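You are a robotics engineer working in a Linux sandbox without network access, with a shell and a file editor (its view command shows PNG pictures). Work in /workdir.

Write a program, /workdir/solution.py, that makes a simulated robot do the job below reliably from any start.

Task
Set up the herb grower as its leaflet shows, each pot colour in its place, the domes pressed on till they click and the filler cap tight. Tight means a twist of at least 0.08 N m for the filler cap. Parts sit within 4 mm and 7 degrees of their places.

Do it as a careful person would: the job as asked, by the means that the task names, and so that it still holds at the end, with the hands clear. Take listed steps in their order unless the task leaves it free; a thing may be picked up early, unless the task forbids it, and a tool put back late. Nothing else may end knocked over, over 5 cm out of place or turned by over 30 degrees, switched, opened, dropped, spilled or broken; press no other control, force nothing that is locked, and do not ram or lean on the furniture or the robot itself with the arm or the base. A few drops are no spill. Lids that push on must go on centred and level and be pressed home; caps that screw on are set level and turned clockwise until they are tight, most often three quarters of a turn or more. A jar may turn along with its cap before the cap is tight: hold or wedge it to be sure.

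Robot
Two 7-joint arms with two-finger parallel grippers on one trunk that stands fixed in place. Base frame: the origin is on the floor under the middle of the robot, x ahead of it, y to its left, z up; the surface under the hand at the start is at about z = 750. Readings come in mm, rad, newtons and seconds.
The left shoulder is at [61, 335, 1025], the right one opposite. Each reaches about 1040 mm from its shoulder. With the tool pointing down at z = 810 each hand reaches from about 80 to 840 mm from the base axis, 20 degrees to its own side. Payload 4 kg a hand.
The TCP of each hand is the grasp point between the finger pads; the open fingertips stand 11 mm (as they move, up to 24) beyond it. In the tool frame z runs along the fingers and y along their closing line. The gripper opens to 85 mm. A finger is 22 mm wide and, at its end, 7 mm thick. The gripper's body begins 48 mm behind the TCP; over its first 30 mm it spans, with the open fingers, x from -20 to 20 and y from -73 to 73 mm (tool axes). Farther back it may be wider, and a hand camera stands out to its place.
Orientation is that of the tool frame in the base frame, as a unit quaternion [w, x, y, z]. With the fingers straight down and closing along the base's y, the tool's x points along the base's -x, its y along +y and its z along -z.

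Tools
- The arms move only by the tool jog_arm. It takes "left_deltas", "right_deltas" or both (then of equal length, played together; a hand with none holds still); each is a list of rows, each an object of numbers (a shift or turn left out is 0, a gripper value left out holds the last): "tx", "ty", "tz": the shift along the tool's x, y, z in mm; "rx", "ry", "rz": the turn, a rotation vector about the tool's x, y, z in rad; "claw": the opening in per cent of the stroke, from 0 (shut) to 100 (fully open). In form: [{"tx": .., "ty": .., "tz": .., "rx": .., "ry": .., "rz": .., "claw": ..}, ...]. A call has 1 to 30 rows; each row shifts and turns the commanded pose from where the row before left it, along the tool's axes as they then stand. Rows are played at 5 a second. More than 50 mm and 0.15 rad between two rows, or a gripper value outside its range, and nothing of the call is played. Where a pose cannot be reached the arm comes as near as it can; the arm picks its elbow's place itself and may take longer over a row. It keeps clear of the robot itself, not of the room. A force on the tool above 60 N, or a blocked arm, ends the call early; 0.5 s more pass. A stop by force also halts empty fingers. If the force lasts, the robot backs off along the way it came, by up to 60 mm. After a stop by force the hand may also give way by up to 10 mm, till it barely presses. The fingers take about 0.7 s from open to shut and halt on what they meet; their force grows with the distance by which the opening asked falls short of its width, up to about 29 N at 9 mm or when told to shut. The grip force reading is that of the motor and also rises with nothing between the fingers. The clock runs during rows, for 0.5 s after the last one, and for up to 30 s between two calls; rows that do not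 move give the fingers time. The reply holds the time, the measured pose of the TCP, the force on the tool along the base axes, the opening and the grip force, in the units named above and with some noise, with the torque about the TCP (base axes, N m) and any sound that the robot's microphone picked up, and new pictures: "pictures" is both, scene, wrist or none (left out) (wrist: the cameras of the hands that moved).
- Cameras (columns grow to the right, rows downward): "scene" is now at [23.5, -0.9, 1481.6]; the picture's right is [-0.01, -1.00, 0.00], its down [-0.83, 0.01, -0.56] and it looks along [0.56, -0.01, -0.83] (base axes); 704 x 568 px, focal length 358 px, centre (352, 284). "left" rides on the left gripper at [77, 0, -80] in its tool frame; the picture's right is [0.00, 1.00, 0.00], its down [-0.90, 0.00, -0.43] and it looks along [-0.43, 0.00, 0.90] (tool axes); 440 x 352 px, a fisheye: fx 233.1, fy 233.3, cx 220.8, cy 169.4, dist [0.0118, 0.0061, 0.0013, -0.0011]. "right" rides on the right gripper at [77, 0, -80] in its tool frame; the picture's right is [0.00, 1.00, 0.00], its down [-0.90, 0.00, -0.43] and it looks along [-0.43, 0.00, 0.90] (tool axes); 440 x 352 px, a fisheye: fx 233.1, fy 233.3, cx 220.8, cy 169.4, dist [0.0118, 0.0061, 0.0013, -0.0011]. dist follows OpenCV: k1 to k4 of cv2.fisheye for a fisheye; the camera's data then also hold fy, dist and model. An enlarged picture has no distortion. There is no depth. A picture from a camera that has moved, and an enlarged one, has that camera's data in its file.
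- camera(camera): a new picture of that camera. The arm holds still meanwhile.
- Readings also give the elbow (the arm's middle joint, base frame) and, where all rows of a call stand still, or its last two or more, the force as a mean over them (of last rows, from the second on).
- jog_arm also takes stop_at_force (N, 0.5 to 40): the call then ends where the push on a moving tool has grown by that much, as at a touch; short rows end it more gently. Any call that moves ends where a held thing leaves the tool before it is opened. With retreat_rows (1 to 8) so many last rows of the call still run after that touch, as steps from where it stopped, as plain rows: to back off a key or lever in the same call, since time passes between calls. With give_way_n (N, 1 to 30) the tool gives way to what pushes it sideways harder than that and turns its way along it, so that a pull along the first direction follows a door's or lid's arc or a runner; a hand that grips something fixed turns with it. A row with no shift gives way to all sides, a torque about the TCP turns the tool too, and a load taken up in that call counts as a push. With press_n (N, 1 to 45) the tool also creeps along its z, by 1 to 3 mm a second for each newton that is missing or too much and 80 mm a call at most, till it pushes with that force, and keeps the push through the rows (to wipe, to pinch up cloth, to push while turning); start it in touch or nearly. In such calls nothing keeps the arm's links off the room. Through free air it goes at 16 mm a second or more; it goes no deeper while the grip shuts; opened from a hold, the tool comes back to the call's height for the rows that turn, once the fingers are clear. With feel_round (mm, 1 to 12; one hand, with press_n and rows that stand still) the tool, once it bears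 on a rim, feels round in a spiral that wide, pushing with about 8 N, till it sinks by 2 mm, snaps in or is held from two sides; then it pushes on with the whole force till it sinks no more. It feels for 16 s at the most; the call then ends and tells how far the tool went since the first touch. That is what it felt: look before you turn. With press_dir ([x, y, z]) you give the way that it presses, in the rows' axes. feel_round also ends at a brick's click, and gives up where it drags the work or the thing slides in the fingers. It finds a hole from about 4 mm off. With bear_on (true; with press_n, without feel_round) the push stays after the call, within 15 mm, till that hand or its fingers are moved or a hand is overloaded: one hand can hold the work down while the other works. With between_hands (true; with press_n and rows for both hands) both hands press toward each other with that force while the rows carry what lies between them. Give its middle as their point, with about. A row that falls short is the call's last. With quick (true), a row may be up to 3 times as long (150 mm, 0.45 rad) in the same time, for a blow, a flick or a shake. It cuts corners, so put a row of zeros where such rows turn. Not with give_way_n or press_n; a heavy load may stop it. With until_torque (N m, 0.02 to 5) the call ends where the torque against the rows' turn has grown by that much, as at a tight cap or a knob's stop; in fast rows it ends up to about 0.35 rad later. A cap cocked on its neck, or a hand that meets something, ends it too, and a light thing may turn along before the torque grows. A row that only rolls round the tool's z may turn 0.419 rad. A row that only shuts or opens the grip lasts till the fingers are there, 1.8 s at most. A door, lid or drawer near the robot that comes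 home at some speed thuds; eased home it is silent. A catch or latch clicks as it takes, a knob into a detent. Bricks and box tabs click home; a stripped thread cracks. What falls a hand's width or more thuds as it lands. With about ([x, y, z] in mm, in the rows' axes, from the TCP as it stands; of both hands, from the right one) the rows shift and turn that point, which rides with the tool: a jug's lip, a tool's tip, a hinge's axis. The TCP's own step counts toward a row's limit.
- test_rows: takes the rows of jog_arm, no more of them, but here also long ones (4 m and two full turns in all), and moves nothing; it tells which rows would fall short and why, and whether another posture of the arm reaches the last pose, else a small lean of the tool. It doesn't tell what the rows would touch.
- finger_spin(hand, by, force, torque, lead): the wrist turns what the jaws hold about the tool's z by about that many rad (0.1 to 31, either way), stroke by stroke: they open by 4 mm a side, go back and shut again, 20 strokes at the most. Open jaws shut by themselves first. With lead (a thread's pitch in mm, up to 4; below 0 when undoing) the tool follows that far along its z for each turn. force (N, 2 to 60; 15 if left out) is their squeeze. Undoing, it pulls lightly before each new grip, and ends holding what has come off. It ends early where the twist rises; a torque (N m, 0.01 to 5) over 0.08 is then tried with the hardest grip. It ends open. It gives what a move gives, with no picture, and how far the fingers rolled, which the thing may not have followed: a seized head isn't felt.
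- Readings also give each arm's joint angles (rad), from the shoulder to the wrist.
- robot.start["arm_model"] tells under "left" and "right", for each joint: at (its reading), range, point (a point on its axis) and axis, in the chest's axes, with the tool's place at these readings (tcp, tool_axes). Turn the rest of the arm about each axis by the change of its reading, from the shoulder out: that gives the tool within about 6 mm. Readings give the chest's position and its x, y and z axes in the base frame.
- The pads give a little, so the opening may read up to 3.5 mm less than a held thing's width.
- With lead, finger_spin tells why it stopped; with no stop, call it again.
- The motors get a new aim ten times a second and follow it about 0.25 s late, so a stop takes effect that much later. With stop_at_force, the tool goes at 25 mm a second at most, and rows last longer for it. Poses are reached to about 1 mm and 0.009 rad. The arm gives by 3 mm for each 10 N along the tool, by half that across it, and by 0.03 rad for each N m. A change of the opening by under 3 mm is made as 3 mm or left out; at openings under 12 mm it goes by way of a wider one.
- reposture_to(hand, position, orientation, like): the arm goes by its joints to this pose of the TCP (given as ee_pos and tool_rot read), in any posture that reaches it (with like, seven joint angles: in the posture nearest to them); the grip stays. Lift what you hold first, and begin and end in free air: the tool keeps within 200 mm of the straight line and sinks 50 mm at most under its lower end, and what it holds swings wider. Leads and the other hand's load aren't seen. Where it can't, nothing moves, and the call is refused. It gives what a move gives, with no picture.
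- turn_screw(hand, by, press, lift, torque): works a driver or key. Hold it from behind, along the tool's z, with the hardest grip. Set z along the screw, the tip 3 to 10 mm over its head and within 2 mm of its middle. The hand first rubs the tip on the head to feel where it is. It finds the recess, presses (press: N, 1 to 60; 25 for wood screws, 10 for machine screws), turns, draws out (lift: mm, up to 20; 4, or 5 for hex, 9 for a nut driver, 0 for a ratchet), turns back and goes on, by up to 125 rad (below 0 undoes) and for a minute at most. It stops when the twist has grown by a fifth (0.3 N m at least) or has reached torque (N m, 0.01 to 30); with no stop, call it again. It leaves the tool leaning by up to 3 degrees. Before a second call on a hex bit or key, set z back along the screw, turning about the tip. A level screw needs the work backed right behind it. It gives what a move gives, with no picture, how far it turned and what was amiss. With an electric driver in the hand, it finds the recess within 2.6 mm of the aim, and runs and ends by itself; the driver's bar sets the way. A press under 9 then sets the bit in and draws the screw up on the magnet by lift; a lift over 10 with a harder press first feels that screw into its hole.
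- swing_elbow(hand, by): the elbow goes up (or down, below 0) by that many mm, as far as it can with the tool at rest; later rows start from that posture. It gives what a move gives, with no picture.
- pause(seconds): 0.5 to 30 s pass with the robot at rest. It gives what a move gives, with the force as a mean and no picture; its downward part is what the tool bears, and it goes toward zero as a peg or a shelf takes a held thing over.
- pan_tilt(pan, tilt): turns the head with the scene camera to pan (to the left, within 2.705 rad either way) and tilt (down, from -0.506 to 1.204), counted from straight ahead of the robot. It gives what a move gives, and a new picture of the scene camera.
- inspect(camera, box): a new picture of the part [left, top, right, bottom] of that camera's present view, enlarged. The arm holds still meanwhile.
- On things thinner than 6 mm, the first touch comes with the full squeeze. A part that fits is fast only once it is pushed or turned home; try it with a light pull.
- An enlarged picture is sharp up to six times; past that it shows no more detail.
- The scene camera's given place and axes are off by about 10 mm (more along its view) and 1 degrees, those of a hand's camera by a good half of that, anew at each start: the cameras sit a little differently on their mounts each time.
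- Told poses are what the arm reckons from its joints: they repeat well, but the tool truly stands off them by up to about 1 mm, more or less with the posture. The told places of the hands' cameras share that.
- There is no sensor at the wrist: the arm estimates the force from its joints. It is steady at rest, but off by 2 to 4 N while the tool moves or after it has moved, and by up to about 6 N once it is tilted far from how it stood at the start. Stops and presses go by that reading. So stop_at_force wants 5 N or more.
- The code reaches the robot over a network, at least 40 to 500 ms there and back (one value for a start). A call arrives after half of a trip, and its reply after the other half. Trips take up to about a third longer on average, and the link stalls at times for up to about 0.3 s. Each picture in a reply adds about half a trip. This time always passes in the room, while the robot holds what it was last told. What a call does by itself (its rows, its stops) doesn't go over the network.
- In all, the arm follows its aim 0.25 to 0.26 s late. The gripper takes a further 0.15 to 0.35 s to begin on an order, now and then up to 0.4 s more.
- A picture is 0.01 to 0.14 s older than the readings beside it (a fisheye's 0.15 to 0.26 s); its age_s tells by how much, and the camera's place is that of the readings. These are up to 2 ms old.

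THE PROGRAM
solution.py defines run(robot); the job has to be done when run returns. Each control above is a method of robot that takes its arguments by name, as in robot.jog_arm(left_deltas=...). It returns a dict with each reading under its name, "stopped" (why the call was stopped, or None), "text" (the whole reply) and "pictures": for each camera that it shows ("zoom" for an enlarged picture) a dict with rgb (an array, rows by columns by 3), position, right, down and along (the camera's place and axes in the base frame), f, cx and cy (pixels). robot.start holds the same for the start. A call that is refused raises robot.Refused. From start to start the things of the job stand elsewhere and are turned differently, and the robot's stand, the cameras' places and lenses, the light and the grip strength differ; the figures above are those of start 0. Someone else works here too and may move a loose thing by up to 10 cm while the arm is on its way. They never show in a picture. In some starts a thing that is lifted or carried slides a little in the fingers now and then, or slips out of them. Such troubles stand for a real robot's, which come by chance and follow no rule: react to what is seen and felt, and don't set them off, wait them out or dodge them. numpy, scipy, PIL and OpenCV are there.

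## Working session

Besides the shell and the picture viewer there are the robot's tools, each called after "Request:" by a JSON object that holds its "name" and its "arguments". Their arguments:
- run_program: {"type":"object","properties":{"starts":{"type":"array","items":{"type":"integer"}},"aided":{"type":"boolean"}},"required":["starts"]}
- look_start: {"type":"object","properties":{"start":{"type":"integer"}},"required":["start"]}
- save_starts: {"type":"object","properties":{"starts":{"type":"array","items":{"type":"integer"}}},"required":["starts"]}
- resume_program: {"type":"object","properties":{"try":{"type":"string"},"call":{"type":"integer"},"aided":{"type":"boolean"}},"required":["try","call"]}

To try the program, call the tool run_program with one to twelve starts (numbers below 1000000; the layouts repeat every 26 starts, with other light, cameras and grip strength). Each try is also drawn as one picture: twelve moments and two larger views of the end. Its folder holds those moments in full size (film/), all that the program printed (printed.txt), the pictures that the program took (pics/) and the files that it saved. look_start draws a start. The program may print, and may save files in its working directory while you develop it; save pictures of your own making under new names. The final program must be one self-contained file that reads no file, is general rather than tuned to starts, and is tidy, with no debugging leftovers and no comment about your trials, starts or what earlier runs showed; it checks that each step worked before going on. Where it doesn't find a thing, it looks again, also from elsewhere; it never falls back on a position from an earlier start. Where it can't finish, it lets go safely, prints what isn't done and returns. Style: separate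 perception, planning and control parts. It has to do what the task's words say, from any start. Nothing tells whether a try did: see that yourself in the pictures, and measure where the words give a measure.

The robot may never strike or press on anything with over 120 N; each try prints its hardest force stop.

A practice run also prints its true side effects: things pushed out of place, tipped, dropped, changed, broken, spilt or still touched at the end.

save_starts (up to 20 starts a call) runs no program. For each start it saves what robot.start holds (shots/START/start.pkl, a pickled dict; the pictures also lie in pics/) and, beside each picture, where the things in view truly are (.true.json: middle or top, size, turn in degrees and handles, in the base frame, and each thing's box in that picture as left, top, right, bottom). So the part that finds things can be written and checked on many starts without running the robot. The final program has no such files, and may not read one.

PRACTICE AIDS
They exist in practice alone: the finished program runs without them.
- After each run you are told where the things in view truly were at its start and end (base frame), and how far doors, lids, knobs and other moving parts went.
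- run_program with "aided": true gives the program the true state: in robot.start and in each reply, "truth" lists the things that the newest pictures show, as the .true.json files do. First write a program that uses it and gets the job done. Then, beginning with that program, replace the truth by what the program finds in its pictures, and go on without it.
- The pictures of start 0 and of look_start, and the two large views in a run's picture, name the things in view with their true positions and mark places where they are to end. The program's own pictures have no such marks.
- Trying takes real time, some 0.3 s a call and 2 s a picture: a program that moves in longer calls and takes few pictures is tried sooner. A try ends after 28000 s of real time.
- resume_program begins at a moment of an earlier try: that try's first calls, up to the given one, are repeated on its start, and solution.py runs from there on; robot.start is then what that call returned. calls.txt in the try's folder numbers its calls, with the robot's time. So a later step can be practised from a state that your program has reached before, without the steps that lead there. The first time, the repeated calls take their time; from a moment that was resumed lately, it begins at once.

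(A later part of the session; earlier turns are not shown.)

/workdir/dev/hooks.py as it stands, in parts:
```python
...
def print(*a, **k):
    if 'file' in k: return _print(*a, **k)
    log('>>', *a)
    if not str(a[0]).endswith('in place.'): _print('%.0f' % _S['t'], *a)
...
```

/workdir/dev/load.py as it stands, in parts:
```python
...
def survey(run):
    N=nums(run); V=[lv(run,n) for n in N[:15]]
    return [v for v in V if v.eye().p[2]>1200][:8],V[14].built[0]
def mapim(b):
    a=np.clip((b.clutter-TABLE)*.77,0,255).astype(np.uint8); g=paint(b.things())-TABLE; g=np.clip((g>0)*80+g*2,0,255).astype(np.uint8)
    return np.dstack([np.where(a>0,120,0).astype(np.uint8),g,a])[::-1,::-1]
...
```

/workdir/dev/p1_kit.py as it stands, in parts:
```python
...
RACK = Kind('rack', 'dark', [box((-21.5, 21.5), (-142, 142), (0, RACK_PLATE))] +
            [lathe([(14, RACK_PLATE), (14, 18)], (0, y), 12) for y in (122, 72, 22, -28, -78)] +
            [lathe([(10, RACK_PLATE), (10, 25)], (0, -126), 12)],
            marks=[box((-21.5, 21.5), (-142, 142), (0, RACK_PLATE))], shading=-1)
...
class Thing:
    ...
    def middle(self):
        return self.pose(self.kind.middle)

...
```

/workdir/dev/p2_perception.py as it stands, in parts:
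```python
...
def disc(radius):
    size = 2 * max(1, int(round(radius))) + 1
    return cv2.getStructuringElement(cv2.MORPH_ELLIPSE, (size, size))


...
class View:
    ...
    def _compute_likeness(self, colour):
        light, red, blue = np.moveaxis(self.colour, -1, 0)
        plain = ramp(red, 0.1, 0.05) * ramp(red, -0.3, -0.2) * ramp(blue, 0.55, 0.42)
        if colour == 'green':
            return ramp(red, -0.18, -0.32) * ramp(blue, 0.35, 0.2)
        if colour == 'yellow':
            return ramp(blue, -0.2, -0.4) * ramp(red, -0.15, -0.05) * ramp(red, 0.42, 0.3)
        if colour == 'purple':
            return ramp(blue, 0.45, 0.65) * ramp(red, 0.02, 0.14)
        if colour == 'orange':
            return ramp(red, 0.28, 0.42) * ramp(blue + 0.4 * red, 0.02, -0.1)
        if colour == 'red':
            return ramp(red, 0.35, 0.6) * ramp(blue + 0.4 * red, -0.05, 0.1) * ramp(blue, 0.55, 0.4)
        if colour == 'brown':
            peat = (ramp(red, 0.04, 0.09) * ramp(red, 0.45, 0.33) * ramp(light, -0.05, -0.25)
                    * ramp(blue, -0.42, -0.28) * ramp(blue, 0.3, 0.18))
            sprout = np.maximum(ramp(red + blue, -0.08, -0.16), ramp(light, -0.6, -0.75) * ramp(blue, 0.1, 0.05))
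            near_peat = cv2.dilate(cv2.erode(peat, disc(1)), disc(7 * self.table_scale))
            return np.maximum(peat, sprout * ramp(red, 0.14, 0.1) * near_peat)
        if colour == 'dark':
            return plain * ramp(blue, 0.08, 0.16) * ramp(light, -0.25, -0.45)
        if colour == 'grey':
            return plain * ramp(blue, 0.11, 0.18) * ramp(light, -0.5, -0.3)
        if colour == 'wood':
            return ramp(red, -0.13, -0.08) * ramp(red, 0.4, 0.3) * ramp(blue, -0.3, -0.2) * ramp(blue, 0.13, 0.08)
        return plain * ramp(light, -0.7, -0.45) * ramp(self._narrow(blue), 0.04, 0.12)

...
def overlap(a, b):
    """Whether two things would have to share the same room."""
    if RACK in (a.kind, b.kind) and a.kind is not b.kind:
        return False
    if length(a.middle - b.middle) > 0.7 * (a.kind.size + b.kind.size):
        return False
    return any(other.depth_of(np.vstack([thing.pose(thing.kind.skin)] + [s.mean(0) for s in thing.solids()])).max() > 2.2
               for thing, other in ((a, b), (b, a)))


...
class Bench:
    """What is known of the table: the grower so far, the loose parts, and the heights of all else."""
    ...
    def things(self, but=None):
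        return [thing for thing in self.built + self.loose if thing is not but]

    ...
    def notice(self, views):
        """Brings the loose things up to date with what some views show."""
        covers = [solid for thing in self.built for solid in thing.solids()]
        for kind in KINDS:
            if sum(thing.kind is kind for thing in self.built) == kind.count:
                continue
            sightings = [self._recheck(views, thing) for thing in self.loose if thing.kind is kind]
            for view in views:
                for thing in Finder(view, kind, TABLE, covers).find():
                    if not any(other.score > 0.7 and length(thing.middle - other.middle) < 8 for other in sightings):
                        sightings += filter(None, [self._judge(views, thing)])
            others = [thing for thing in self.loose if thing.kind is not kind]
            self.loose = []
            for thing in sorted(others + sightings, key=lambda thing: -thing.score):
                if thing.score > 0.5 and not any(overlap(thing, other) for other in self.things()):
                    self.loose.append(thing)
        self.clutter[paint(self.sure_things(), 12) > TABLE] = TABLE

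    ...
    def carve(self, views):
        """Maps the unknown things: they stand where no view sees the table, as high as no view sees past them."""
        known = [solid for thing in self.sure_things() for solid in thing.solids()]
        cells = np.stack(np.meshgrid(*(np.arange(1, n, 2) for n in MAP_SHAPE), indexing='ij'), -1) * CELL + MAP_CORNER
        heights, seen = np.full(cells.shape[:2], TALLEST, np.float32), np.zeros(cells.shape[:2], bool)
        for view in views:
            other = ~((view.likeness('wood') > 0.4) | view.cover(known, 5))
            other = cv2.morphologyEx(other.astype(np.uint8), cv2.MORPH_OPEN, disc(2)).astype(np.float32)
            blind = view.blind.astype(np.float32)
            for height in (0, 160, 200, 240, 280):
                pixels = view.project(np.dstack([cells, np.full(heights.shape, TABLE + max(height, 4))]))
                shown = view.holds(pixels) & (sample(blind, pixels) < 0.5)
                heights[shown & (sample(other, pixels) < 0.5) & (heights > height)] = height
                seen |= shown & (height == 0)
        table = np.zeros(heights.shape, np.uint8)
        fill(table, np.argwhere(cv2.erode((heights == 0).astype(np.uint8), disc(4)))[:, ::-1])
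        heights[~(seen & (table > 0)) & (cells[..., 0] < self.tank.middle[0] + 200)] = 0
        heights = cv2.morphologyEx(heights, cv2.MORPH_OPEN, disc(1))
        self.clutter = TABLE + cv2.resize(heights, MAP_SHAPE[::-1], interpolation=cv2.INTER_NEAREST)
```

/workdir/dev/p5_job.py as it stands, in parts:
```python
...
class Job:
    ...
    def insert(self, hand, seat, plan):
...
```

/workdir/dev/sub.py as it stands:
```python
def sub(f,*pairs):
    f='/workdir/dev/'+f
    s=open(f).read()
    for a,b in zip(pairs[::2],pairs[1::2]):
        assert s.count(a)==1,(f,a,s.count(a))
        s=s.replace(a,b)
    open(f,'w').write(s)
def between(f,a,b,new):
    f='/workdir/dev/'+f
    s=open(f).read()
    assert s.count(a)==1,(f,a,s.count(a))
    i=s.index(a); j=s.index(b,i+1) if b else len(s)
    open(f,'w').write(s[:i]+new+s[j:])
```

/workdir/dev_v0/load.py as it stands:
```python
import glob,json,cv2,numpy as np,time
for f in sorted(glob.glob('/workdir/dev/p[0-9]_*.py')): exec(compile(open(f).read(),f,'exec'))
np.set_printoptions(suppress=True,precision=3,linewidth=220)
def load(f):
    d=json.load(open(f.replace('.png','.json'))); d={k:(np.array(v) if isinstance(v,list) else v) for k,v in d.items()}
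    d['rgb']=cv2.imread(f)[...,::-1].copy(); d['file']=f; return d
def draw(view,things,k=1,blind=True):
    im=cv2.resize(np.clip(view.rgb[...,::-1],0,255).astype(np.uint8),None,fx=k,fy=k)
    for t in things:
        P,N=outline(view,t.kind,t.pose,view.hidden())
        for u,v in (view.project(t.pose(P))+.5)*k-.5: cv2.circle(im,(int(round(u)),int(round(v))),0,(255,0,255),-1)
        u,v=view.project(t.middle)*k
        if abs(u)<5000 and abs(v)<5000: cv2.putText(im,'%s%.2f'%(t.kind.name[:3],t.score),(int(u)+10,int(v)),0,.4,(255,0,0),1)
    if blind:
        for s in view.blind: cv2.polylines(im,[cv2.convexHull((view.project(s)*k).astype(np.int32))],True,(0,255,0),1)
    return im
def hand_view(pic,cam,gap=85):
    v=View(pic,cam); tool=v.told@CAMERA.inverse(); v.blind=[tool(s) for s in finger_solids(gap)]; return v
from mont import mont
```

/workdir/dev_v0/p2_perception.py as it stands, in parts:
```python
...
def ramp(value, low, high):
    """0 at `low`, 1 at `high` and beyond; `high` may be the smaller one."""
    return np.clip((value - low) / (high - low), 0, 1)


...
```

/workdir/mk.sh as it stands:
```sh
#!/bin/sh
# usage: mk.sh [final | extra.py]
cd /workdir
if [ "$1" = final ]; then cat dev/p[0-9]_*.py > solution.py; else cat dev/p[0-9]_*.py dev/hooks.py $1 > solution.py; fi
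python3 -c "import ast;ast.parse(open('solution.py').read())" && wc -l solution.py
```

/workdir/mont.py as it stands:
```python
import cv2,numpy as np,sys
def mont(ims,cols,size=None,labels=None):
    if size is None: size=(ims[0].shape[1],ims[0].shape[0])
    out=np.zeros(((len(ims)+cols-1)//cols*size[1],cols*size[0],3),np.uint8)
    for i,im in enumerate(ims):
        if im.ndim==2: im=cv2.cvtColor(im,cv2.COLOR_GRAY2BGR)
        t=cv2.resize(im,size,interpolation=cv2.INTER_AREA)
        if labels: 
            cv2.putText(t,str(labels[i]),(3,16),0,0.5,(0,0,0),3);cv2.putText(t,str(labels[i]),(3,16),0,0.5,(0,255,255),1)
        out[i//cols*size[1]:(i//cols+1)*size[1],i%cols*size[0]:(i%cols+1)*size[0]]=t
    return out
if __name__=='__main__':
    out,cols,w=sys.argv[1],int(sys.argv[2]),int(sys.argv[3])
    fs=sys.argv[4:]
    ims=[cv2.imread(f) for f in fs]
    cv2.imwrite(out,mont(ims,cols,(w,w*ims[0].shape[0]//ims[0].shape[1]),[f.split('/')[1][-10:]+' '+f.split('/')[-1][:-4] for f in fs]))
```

View /workdir/tmp/a.png

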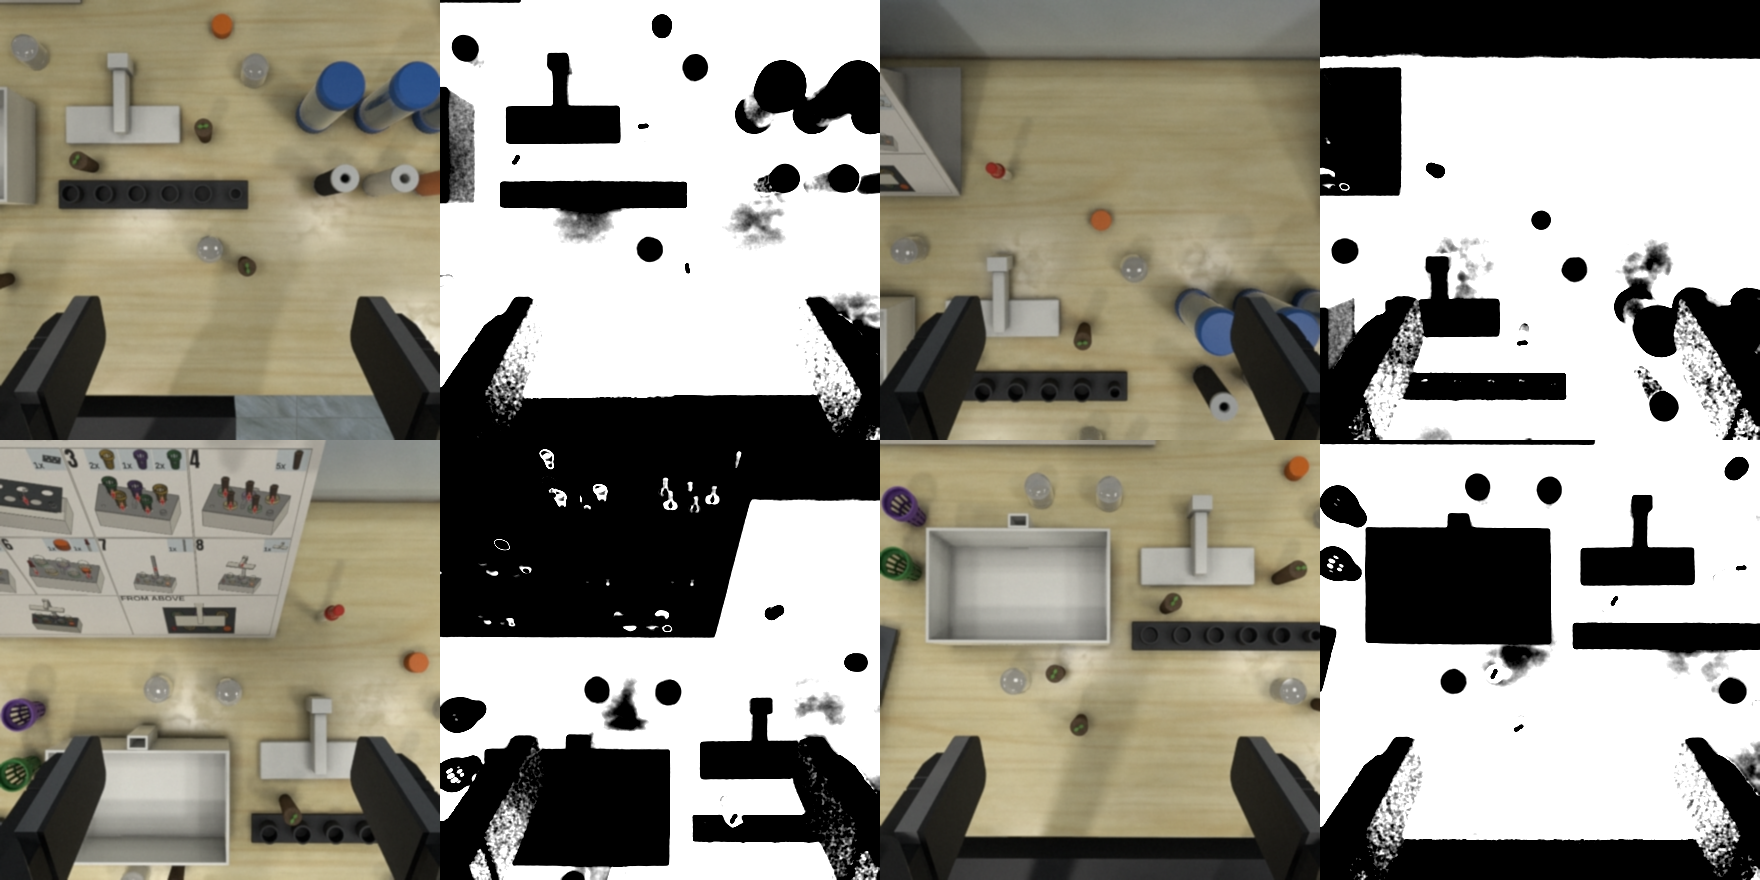

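```bash
cd /workdir && python3 - <<'EOF'
import sys; sys.path.insert(0,'dev')
from sub import *
sub('p2_perception.py',"""            return ramp(red, -0.13, -0.08) * ramp(red, 0.4, 0.3) * ramp(blue, -0.3, -0.2) * ramp(blue, 0.13, 0.08)
""","""            return (ramp(red, -0.13, -0.08) * ramp(red, 0.4, 0.3) * ramp(light, -0.75, -0.6)
                    * ramp(blue, -0.3, -0.2) * ramp(blue - 0.1 * ramp(light, -0.1, 0.1), 0.08, 0.05))
""",
"""            other = cv2.morphologyEx(other.astype(np.uint8), cv2.MORPH_OPEN, disc(2)).astype(np.float32)
""","""            other = cv2.morphologyEx(other.astype(np.uint8), cv2.MORPH_OPEN, disc(2))
            other = cv2.morphologyEx(other, cv2.MORPH_CLOSE, disc(10)).astype(np.float32)
""",
"""    if RACK in (a.kind, b.kind) and a.kind is not b.kind:
        return False
""","""    if RACK in (a.kind, b.kind) and (a.kind.is_round or b.kind.is_round):
        return False
""",
"""                if thing.score > 0.5 and not any(overlap(thing, other) for other in self.things()):
                    self.loose.append(thing)
""","""                if thing.score > 0.5 and thing.middle[0] > 260 and not any(overlap(thing, other) for other in self.things()):
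                    self.loose.append(thing)
""")
EOF
cat > t5.py <<'EOF'
import sys; sys.path.insert(0,'dev')
exec(open('dev/load.py').read())
ims=[]
for run in sys.argv[1:]:
    V,tank=survey(run)
    b=Bench(tank); t0=time.process_time(); b.notice(V); print(time.process_time()-t0); b.carve(V)
    for t in sorted(b.loose,key=lambda t:(t.kind.name,-t.score)): print(t.kind.name,t.middle.round(),'%.2f'%t.score,end='; ')
    ims.append(mapim(b))
cv2.imwrite('tmp/a.png',np.vstack(ims))
EOF
python3 t5.py 009_start0 009_start2
```

```text
18.275452005
dome [ 684. -487.  769.] 0.77; dome [435. -24. 769.] 0.74; dome [ 710. -160.  769.] 0.70; dome [ 423. -421.  769.] 0.70; dome [716. -58. 769.] 0.69; dome [ 526. -696.  769.] 0.63; filler cap [ 754. -440.  757.] 0.84; green pot [868. 352. 775.] 0.88; green pot [599. 134. 775.] 0.83; green pot [388. 707. 768.] 0.56; lamp [ 641. -293.  766.] 0.92; lamp [578. 751. 766.] 0.59; lamp pole [582. 402. 756.] 0.95; lamp pole [875. 713. 756.] 0.56; level float [ 821. -300.  790.] 0.81; plug [ 377. -120.  777.] 0.89; plug [449. -87. 777.] 0.86; plug [ 546. -247.  777.] 0.82; plug [ 591. -415.  777.] 0.81; plug [ 402. -473.  777.] 0.80; pot deck [414. 254. 766.] 0.88; purple pot [681. 128. 775.] 0.73; rack [ 504. -337.  762.] 0.93; yellow pot [853. 263. 775.] 0.83; yellow pot [585. 464. 775.] 0.77; 19.651465734
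dome [375. -61. 768.] 0.89; dome [ 357. -195.  768.] 0.88; dome [ 417. -518.  769.] 0.82; dome [ 696. -558.  769.] 0.79; dome [ 441. -218.  769.] 0.71; dome [ 528. -677.  769.] 0.61; filler cap [ 815. -486.  757.] 0.81; green pot [883. 347. 776.] 0.89; green pot [758. 317. 775.] 0.88; lamp [ 690. -332.  766.] 0.94; lamp [582. 701. 766.] 0.51; lamp pole [506. 374. 756.] 0.95; lamp pole [866. 724. 756.] 0.65; level float [ 582. -397.  790.] 0.85; plug [ 699. -207.  777.] 0.94; plug [ 660. -458.  777.] 0.92; plug [ 395. -415.  777.] 0.89; plug [ 351. -500.  777.] 0.85; plug [ 863. -359.  777.] 0.84; pot deck [410. 187. 766.] 0.90; purple pot [543. 179. 775.] 0.76; rack [ 506. -388.  762.] 0.91; yellow pot [ 726. -116.  775.] 0.75; yellow pot [683. 185. 775.] 0.67; 
```

View /workdir/tmp/a.png

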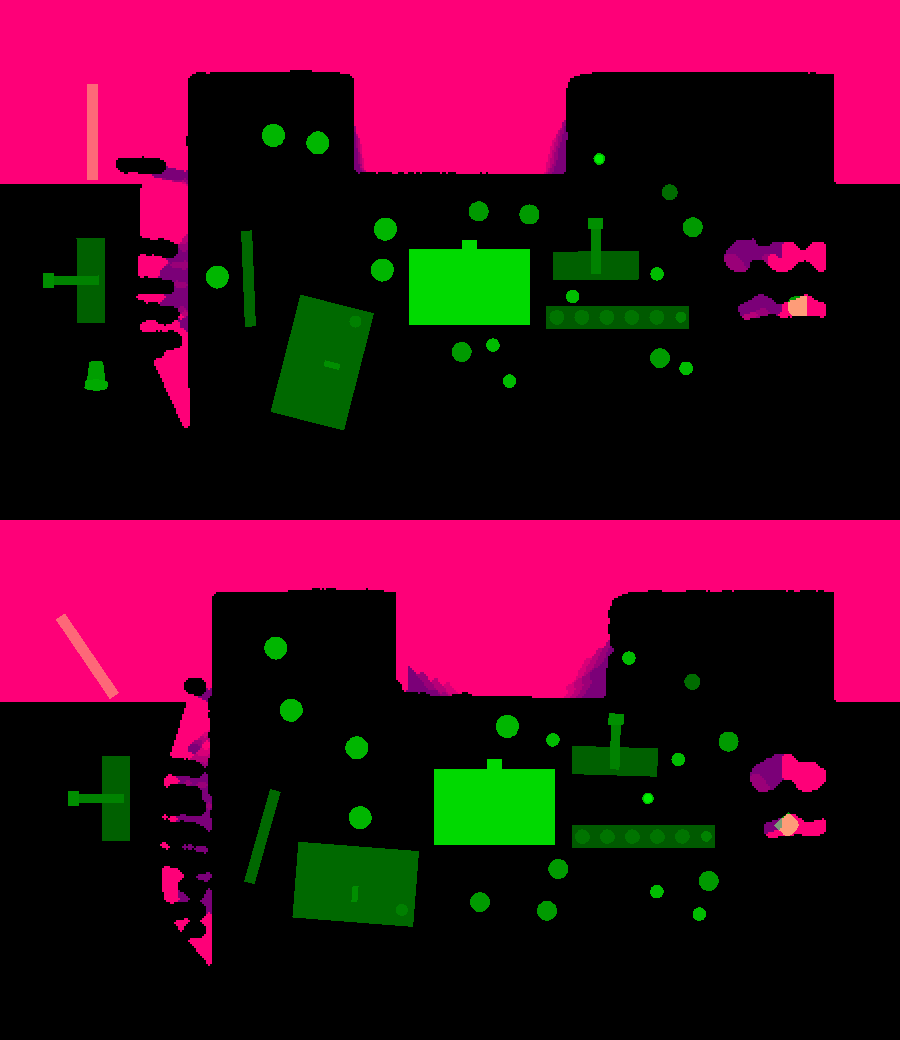

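```bash
cd /workdir && python3 - <<'EOF'
import sys; sys.path.insert(0,'dev')
from sub import *
sub('p2_perception.py',"""ramp(red, 0.4, 0.3) * ramp(light, -0.75, -0.6)
""","""ramp(red, 0.4, 0.3) * ramp(light + ramp(red, 0.1, 0.2), -0.75, -0.6)
""","""ramp(blue - 0.1 * ramp(light, -0.1, 0.1), 0.08, 0.05))""","""ramp(blue - 0.1 * ramp(light, -0.1, 0.1) - 0.3 * np.maximum(red, 0), 0.08, 0.05))""")
EOF
./mk.sh
```

```text
1663 solution.py
```

Request:
{"name": "run_program", "arguments": {"starts": [0,2], "aided": true}}

```text
start 0: the program ran to its end; ended at 600 s after 331 calls; force stops 0; side effects: hg dome1 is still touched; picture: runs/010_start0/film.png
truly, at the start (base frame, mm): pot deck middle [414.0, 255.0, 765.0], turned -14.0 degrees; green net pot middle [599.0, 135.0, 776.0], turned -18.0 degrees; seedling plug middle [547.0, -246.0, 777.0], turned 148.0 degrees; purple net pot middle [682.0, 129.0, 776.0], turned -7.0 degrees; seedling plug middle [403.0, -474.0, 777.0], turned -170.0 degrees; yellow net pot middle [854.0, 265.0, 776.0], turned -109.0 degrees; seedling plug middle [592.0, -415.0, 777.0], turned 96.0 degrees; yellow net pot middle [585.0, 465.0, 776.0], turned -14.0 degrees; seedling plug middle [449.0, -86.0, 777.0], turned 153.0 degrees; green net pot middle [869.0, 354.0, 776.0], turned 63.0 degrees; seedling plug middle [378.0, -119.0, 777.0], turned 121.0 degrees; level float middle [822.0, -299.0, 790.0], turned 27.0 degrees; lamp pole middle [582.0, 403.0, 756.0], turned -88.0 degrees; grow lamp middle [642.0, -292.0, 766.0], turned -90.0 degrees; grow dome middle [715.0, -57.0, 768.0], turned -101.0 degrees; grow dome middle [437.0, -24.0, 768.0], turned -133.0 degrees
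truly, at the end (base frame, mm): pot deck middle [565.0, -44.0, 827.0], turned -91.0 degrees; green net pot middle [601.0, 30.0, 810.0], turned -15.0 degrees; seedling plug middle [598.0, -47.0, 816.0], turned -170.0 degrees; purple net pot middle [598.0, -46.0, 811.0], turned -15.0 degrees; seedling plug middle [533.0, -83.0, 815.0], turned -133.0 degrees; yellow net pot middle [598.0, -119.0, 810.0], turned -170.0 degrees; seedling plug middle [534.0, -4.0, 815.0], turned 152.0 degrees; yellow net pot middle [534.0, -5.0, 810.0], turned -73.0 degrees; seedling plug middle [602.0, 30.0, 815.0], turned 157.0 degrees; green net pot middle [533.0, -84.0, 810.0], turned -27.0 degrees; seedling plug middle [598.0, -119.0, 815.0], turned 101.0 degrees; level float middle [822.0, -299.0, 790.0], turned 27.0 degrees; lamp pole middle [582.0, 403.0, 756.0], turned -88.0 degrees; grow lamp middle [642.0, -292.0, 766.0], turned -90.0 degrees; grow dome middle [601.0, 30.0, 847.0], turned -88.0 degrees; grow dome middle [606.0, -45.0, 855.0], turned -112.0 degrees
600 Trouble: the dome does not go in.
)(_Robot(robot))
         ~~~~~~~~~~~~~~~~~~~~~~~~~~~~~~~~~~~~~^^^^^^^^^^^^^^^
  File "solution.py", line 1551, in run
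    Job(robot).build()
    ~~~~~~~~~~~~~~~~^^
  File "solution.py", line 1541, in build
    self.mount(Seat(DOME, pot, Pose((0, 0, POT_STEP)), 16, push=28))
    ~~~~~~~~~~^^^^^^^^^^^^^^^^^^^^^^^^^^^^^^^^^^^^^^^^^^^^^^^^^^^^^^
  File "solution.py", line 1512, in mount
    self.insert(hand, seat, plan)
    ~~~~~~~~~~~^^^^^^^^^^^^^^^^^^
  File "solution.py", line 1490, in insert
    raise Trouble(f'the {seat.kind.name} does not go in')
<run_path>.Trouble: the dome does not go in

start 2: the program ran to its end; ended at 510 s after 329 calls; force stops 0; side effects: hg dome2 is still touched; picture: runs/010_start2/film.png
truly, at the start (base frame, mm): pot deck middle [410.0, 188.0, 765.0], turned -94.0 degrees; green net pot middle [882.0, 347.0, 776.0], turned -122.0 degrees; seedling plug middle [395.0, -414.0, 777.0], turned 109.0 degrees; purple net pot middle [543.0, 178.0, 776.0], turned 162.0 degrees; seedling plug middle [659.0, -457.0, 777.0], turned -155.0 degrees; yellow net pot middle [725.0, -115.0, 776.0], turned 160.0 degrees; seedling plug middle [862.0, -359.0, 777.0], turned -136.0 degrees; yellow net pot middle [682.0, 185.0, 776.0], turned -46.0 degrees; seedling plug middle [350.0, -500.0, 777.0], turned -35.0 degrees; green net pot middle [757.0, 316.0, 776.0], turned 119.0 degrees; seedling plug middle [699.0, -206.0, 777.0], turned -94.0 degrees; level float middle [581.0, -397.0, 790.0], turned -45.0 degrees; lamp pole middle [505.0, 374.0, 756.0], turned -106.0 degrees; grow lamp middle [690.0, -331.0, 766.0], turned -92.0 degrees; grow dome middle [375.0, -61.0, 768.0], turned -67.0 degrees; grow dome middle [358.0, -194.0, 768.0], turned 180.0 degrees
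truly, at the end (base frame, mm): pot deck middle [563.0, -92.0, 827.0], turned -91.0 degrees; green net pot middle [529.0, -131.0, 810.0], turned 164.0 degrees; seedling plug middle [597.0, -167.0, 815.0], turned 134.0 degrees; purple net pot middle [595.0, -96.0, 817.0], turned 164.0 degrees; seedling plug middle [599.0, -93.0, 821.0], turned -120.0 degrees; yellow net pot middle [595.0, -167.0, 810.0], turned 158.0 degrees; seedling plug middle [533.0, -53.0, 815.0], turned -94.0 degrees; yellow net pot middle [532.0, -52.0, 810.0], turned -74.0 degrees; seedling plug middle [529.0, -130.0, 815.0], turned 26.0 degrees; green net pot middle [598.0, -18.0, 810.0], turned 84.0 degrees; seedling plug middle [600.0, -20.0, 815.0], turned -85.0 degrees; level float middle [581.0, -397.0, 790.0], turned -45.0 degrees; lamp pole middle [505.0, 374.0, 756.0], turned -106.0 degrees; grow lamp middle [690.0, -331.0, 766.0], turned -92.0 degrees; grow dome middle [598.0, -18.0, 847.0], turned -84.0 degrees; grow dome middle [358.0, -194.0, 768.0], turned 180.0 degrees
510 Trouble: the dome does not go in.
)(_Robot(robot))
         ~~~~~~~~~~~~~~~~~~~~~~~~~~~~~~~~~~~~~^^^^^^^^^^^^^^^
  File "solution.py", line 1551, in run
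    Job(robot).build()
    ~~~~~~~~~~~~~~~~^^
  File "solution.py", line 1541, in build
    self.mount(Seat(DOME, pot, Pose((0, 0, POT_STEP)), 16, push=28))
    ~~~~~~~~~~^^^^^^^^^^^^^^^^^^^^^^^^^^^^^^^^^^^^^^^^^^^^^^^^^^^^^^
  File "solution.py", line 1512, in mount
    self.insert(hand, seat, plan)
    ~~~~~~~~~~~^^^^^^^^^^^^^^^^^^
  File "solution.py", line 1490, in insert
    raise Trouble(f'the {seat.kind.name} does not go in')
<run_path>.Trouble: the dome does not go in
```

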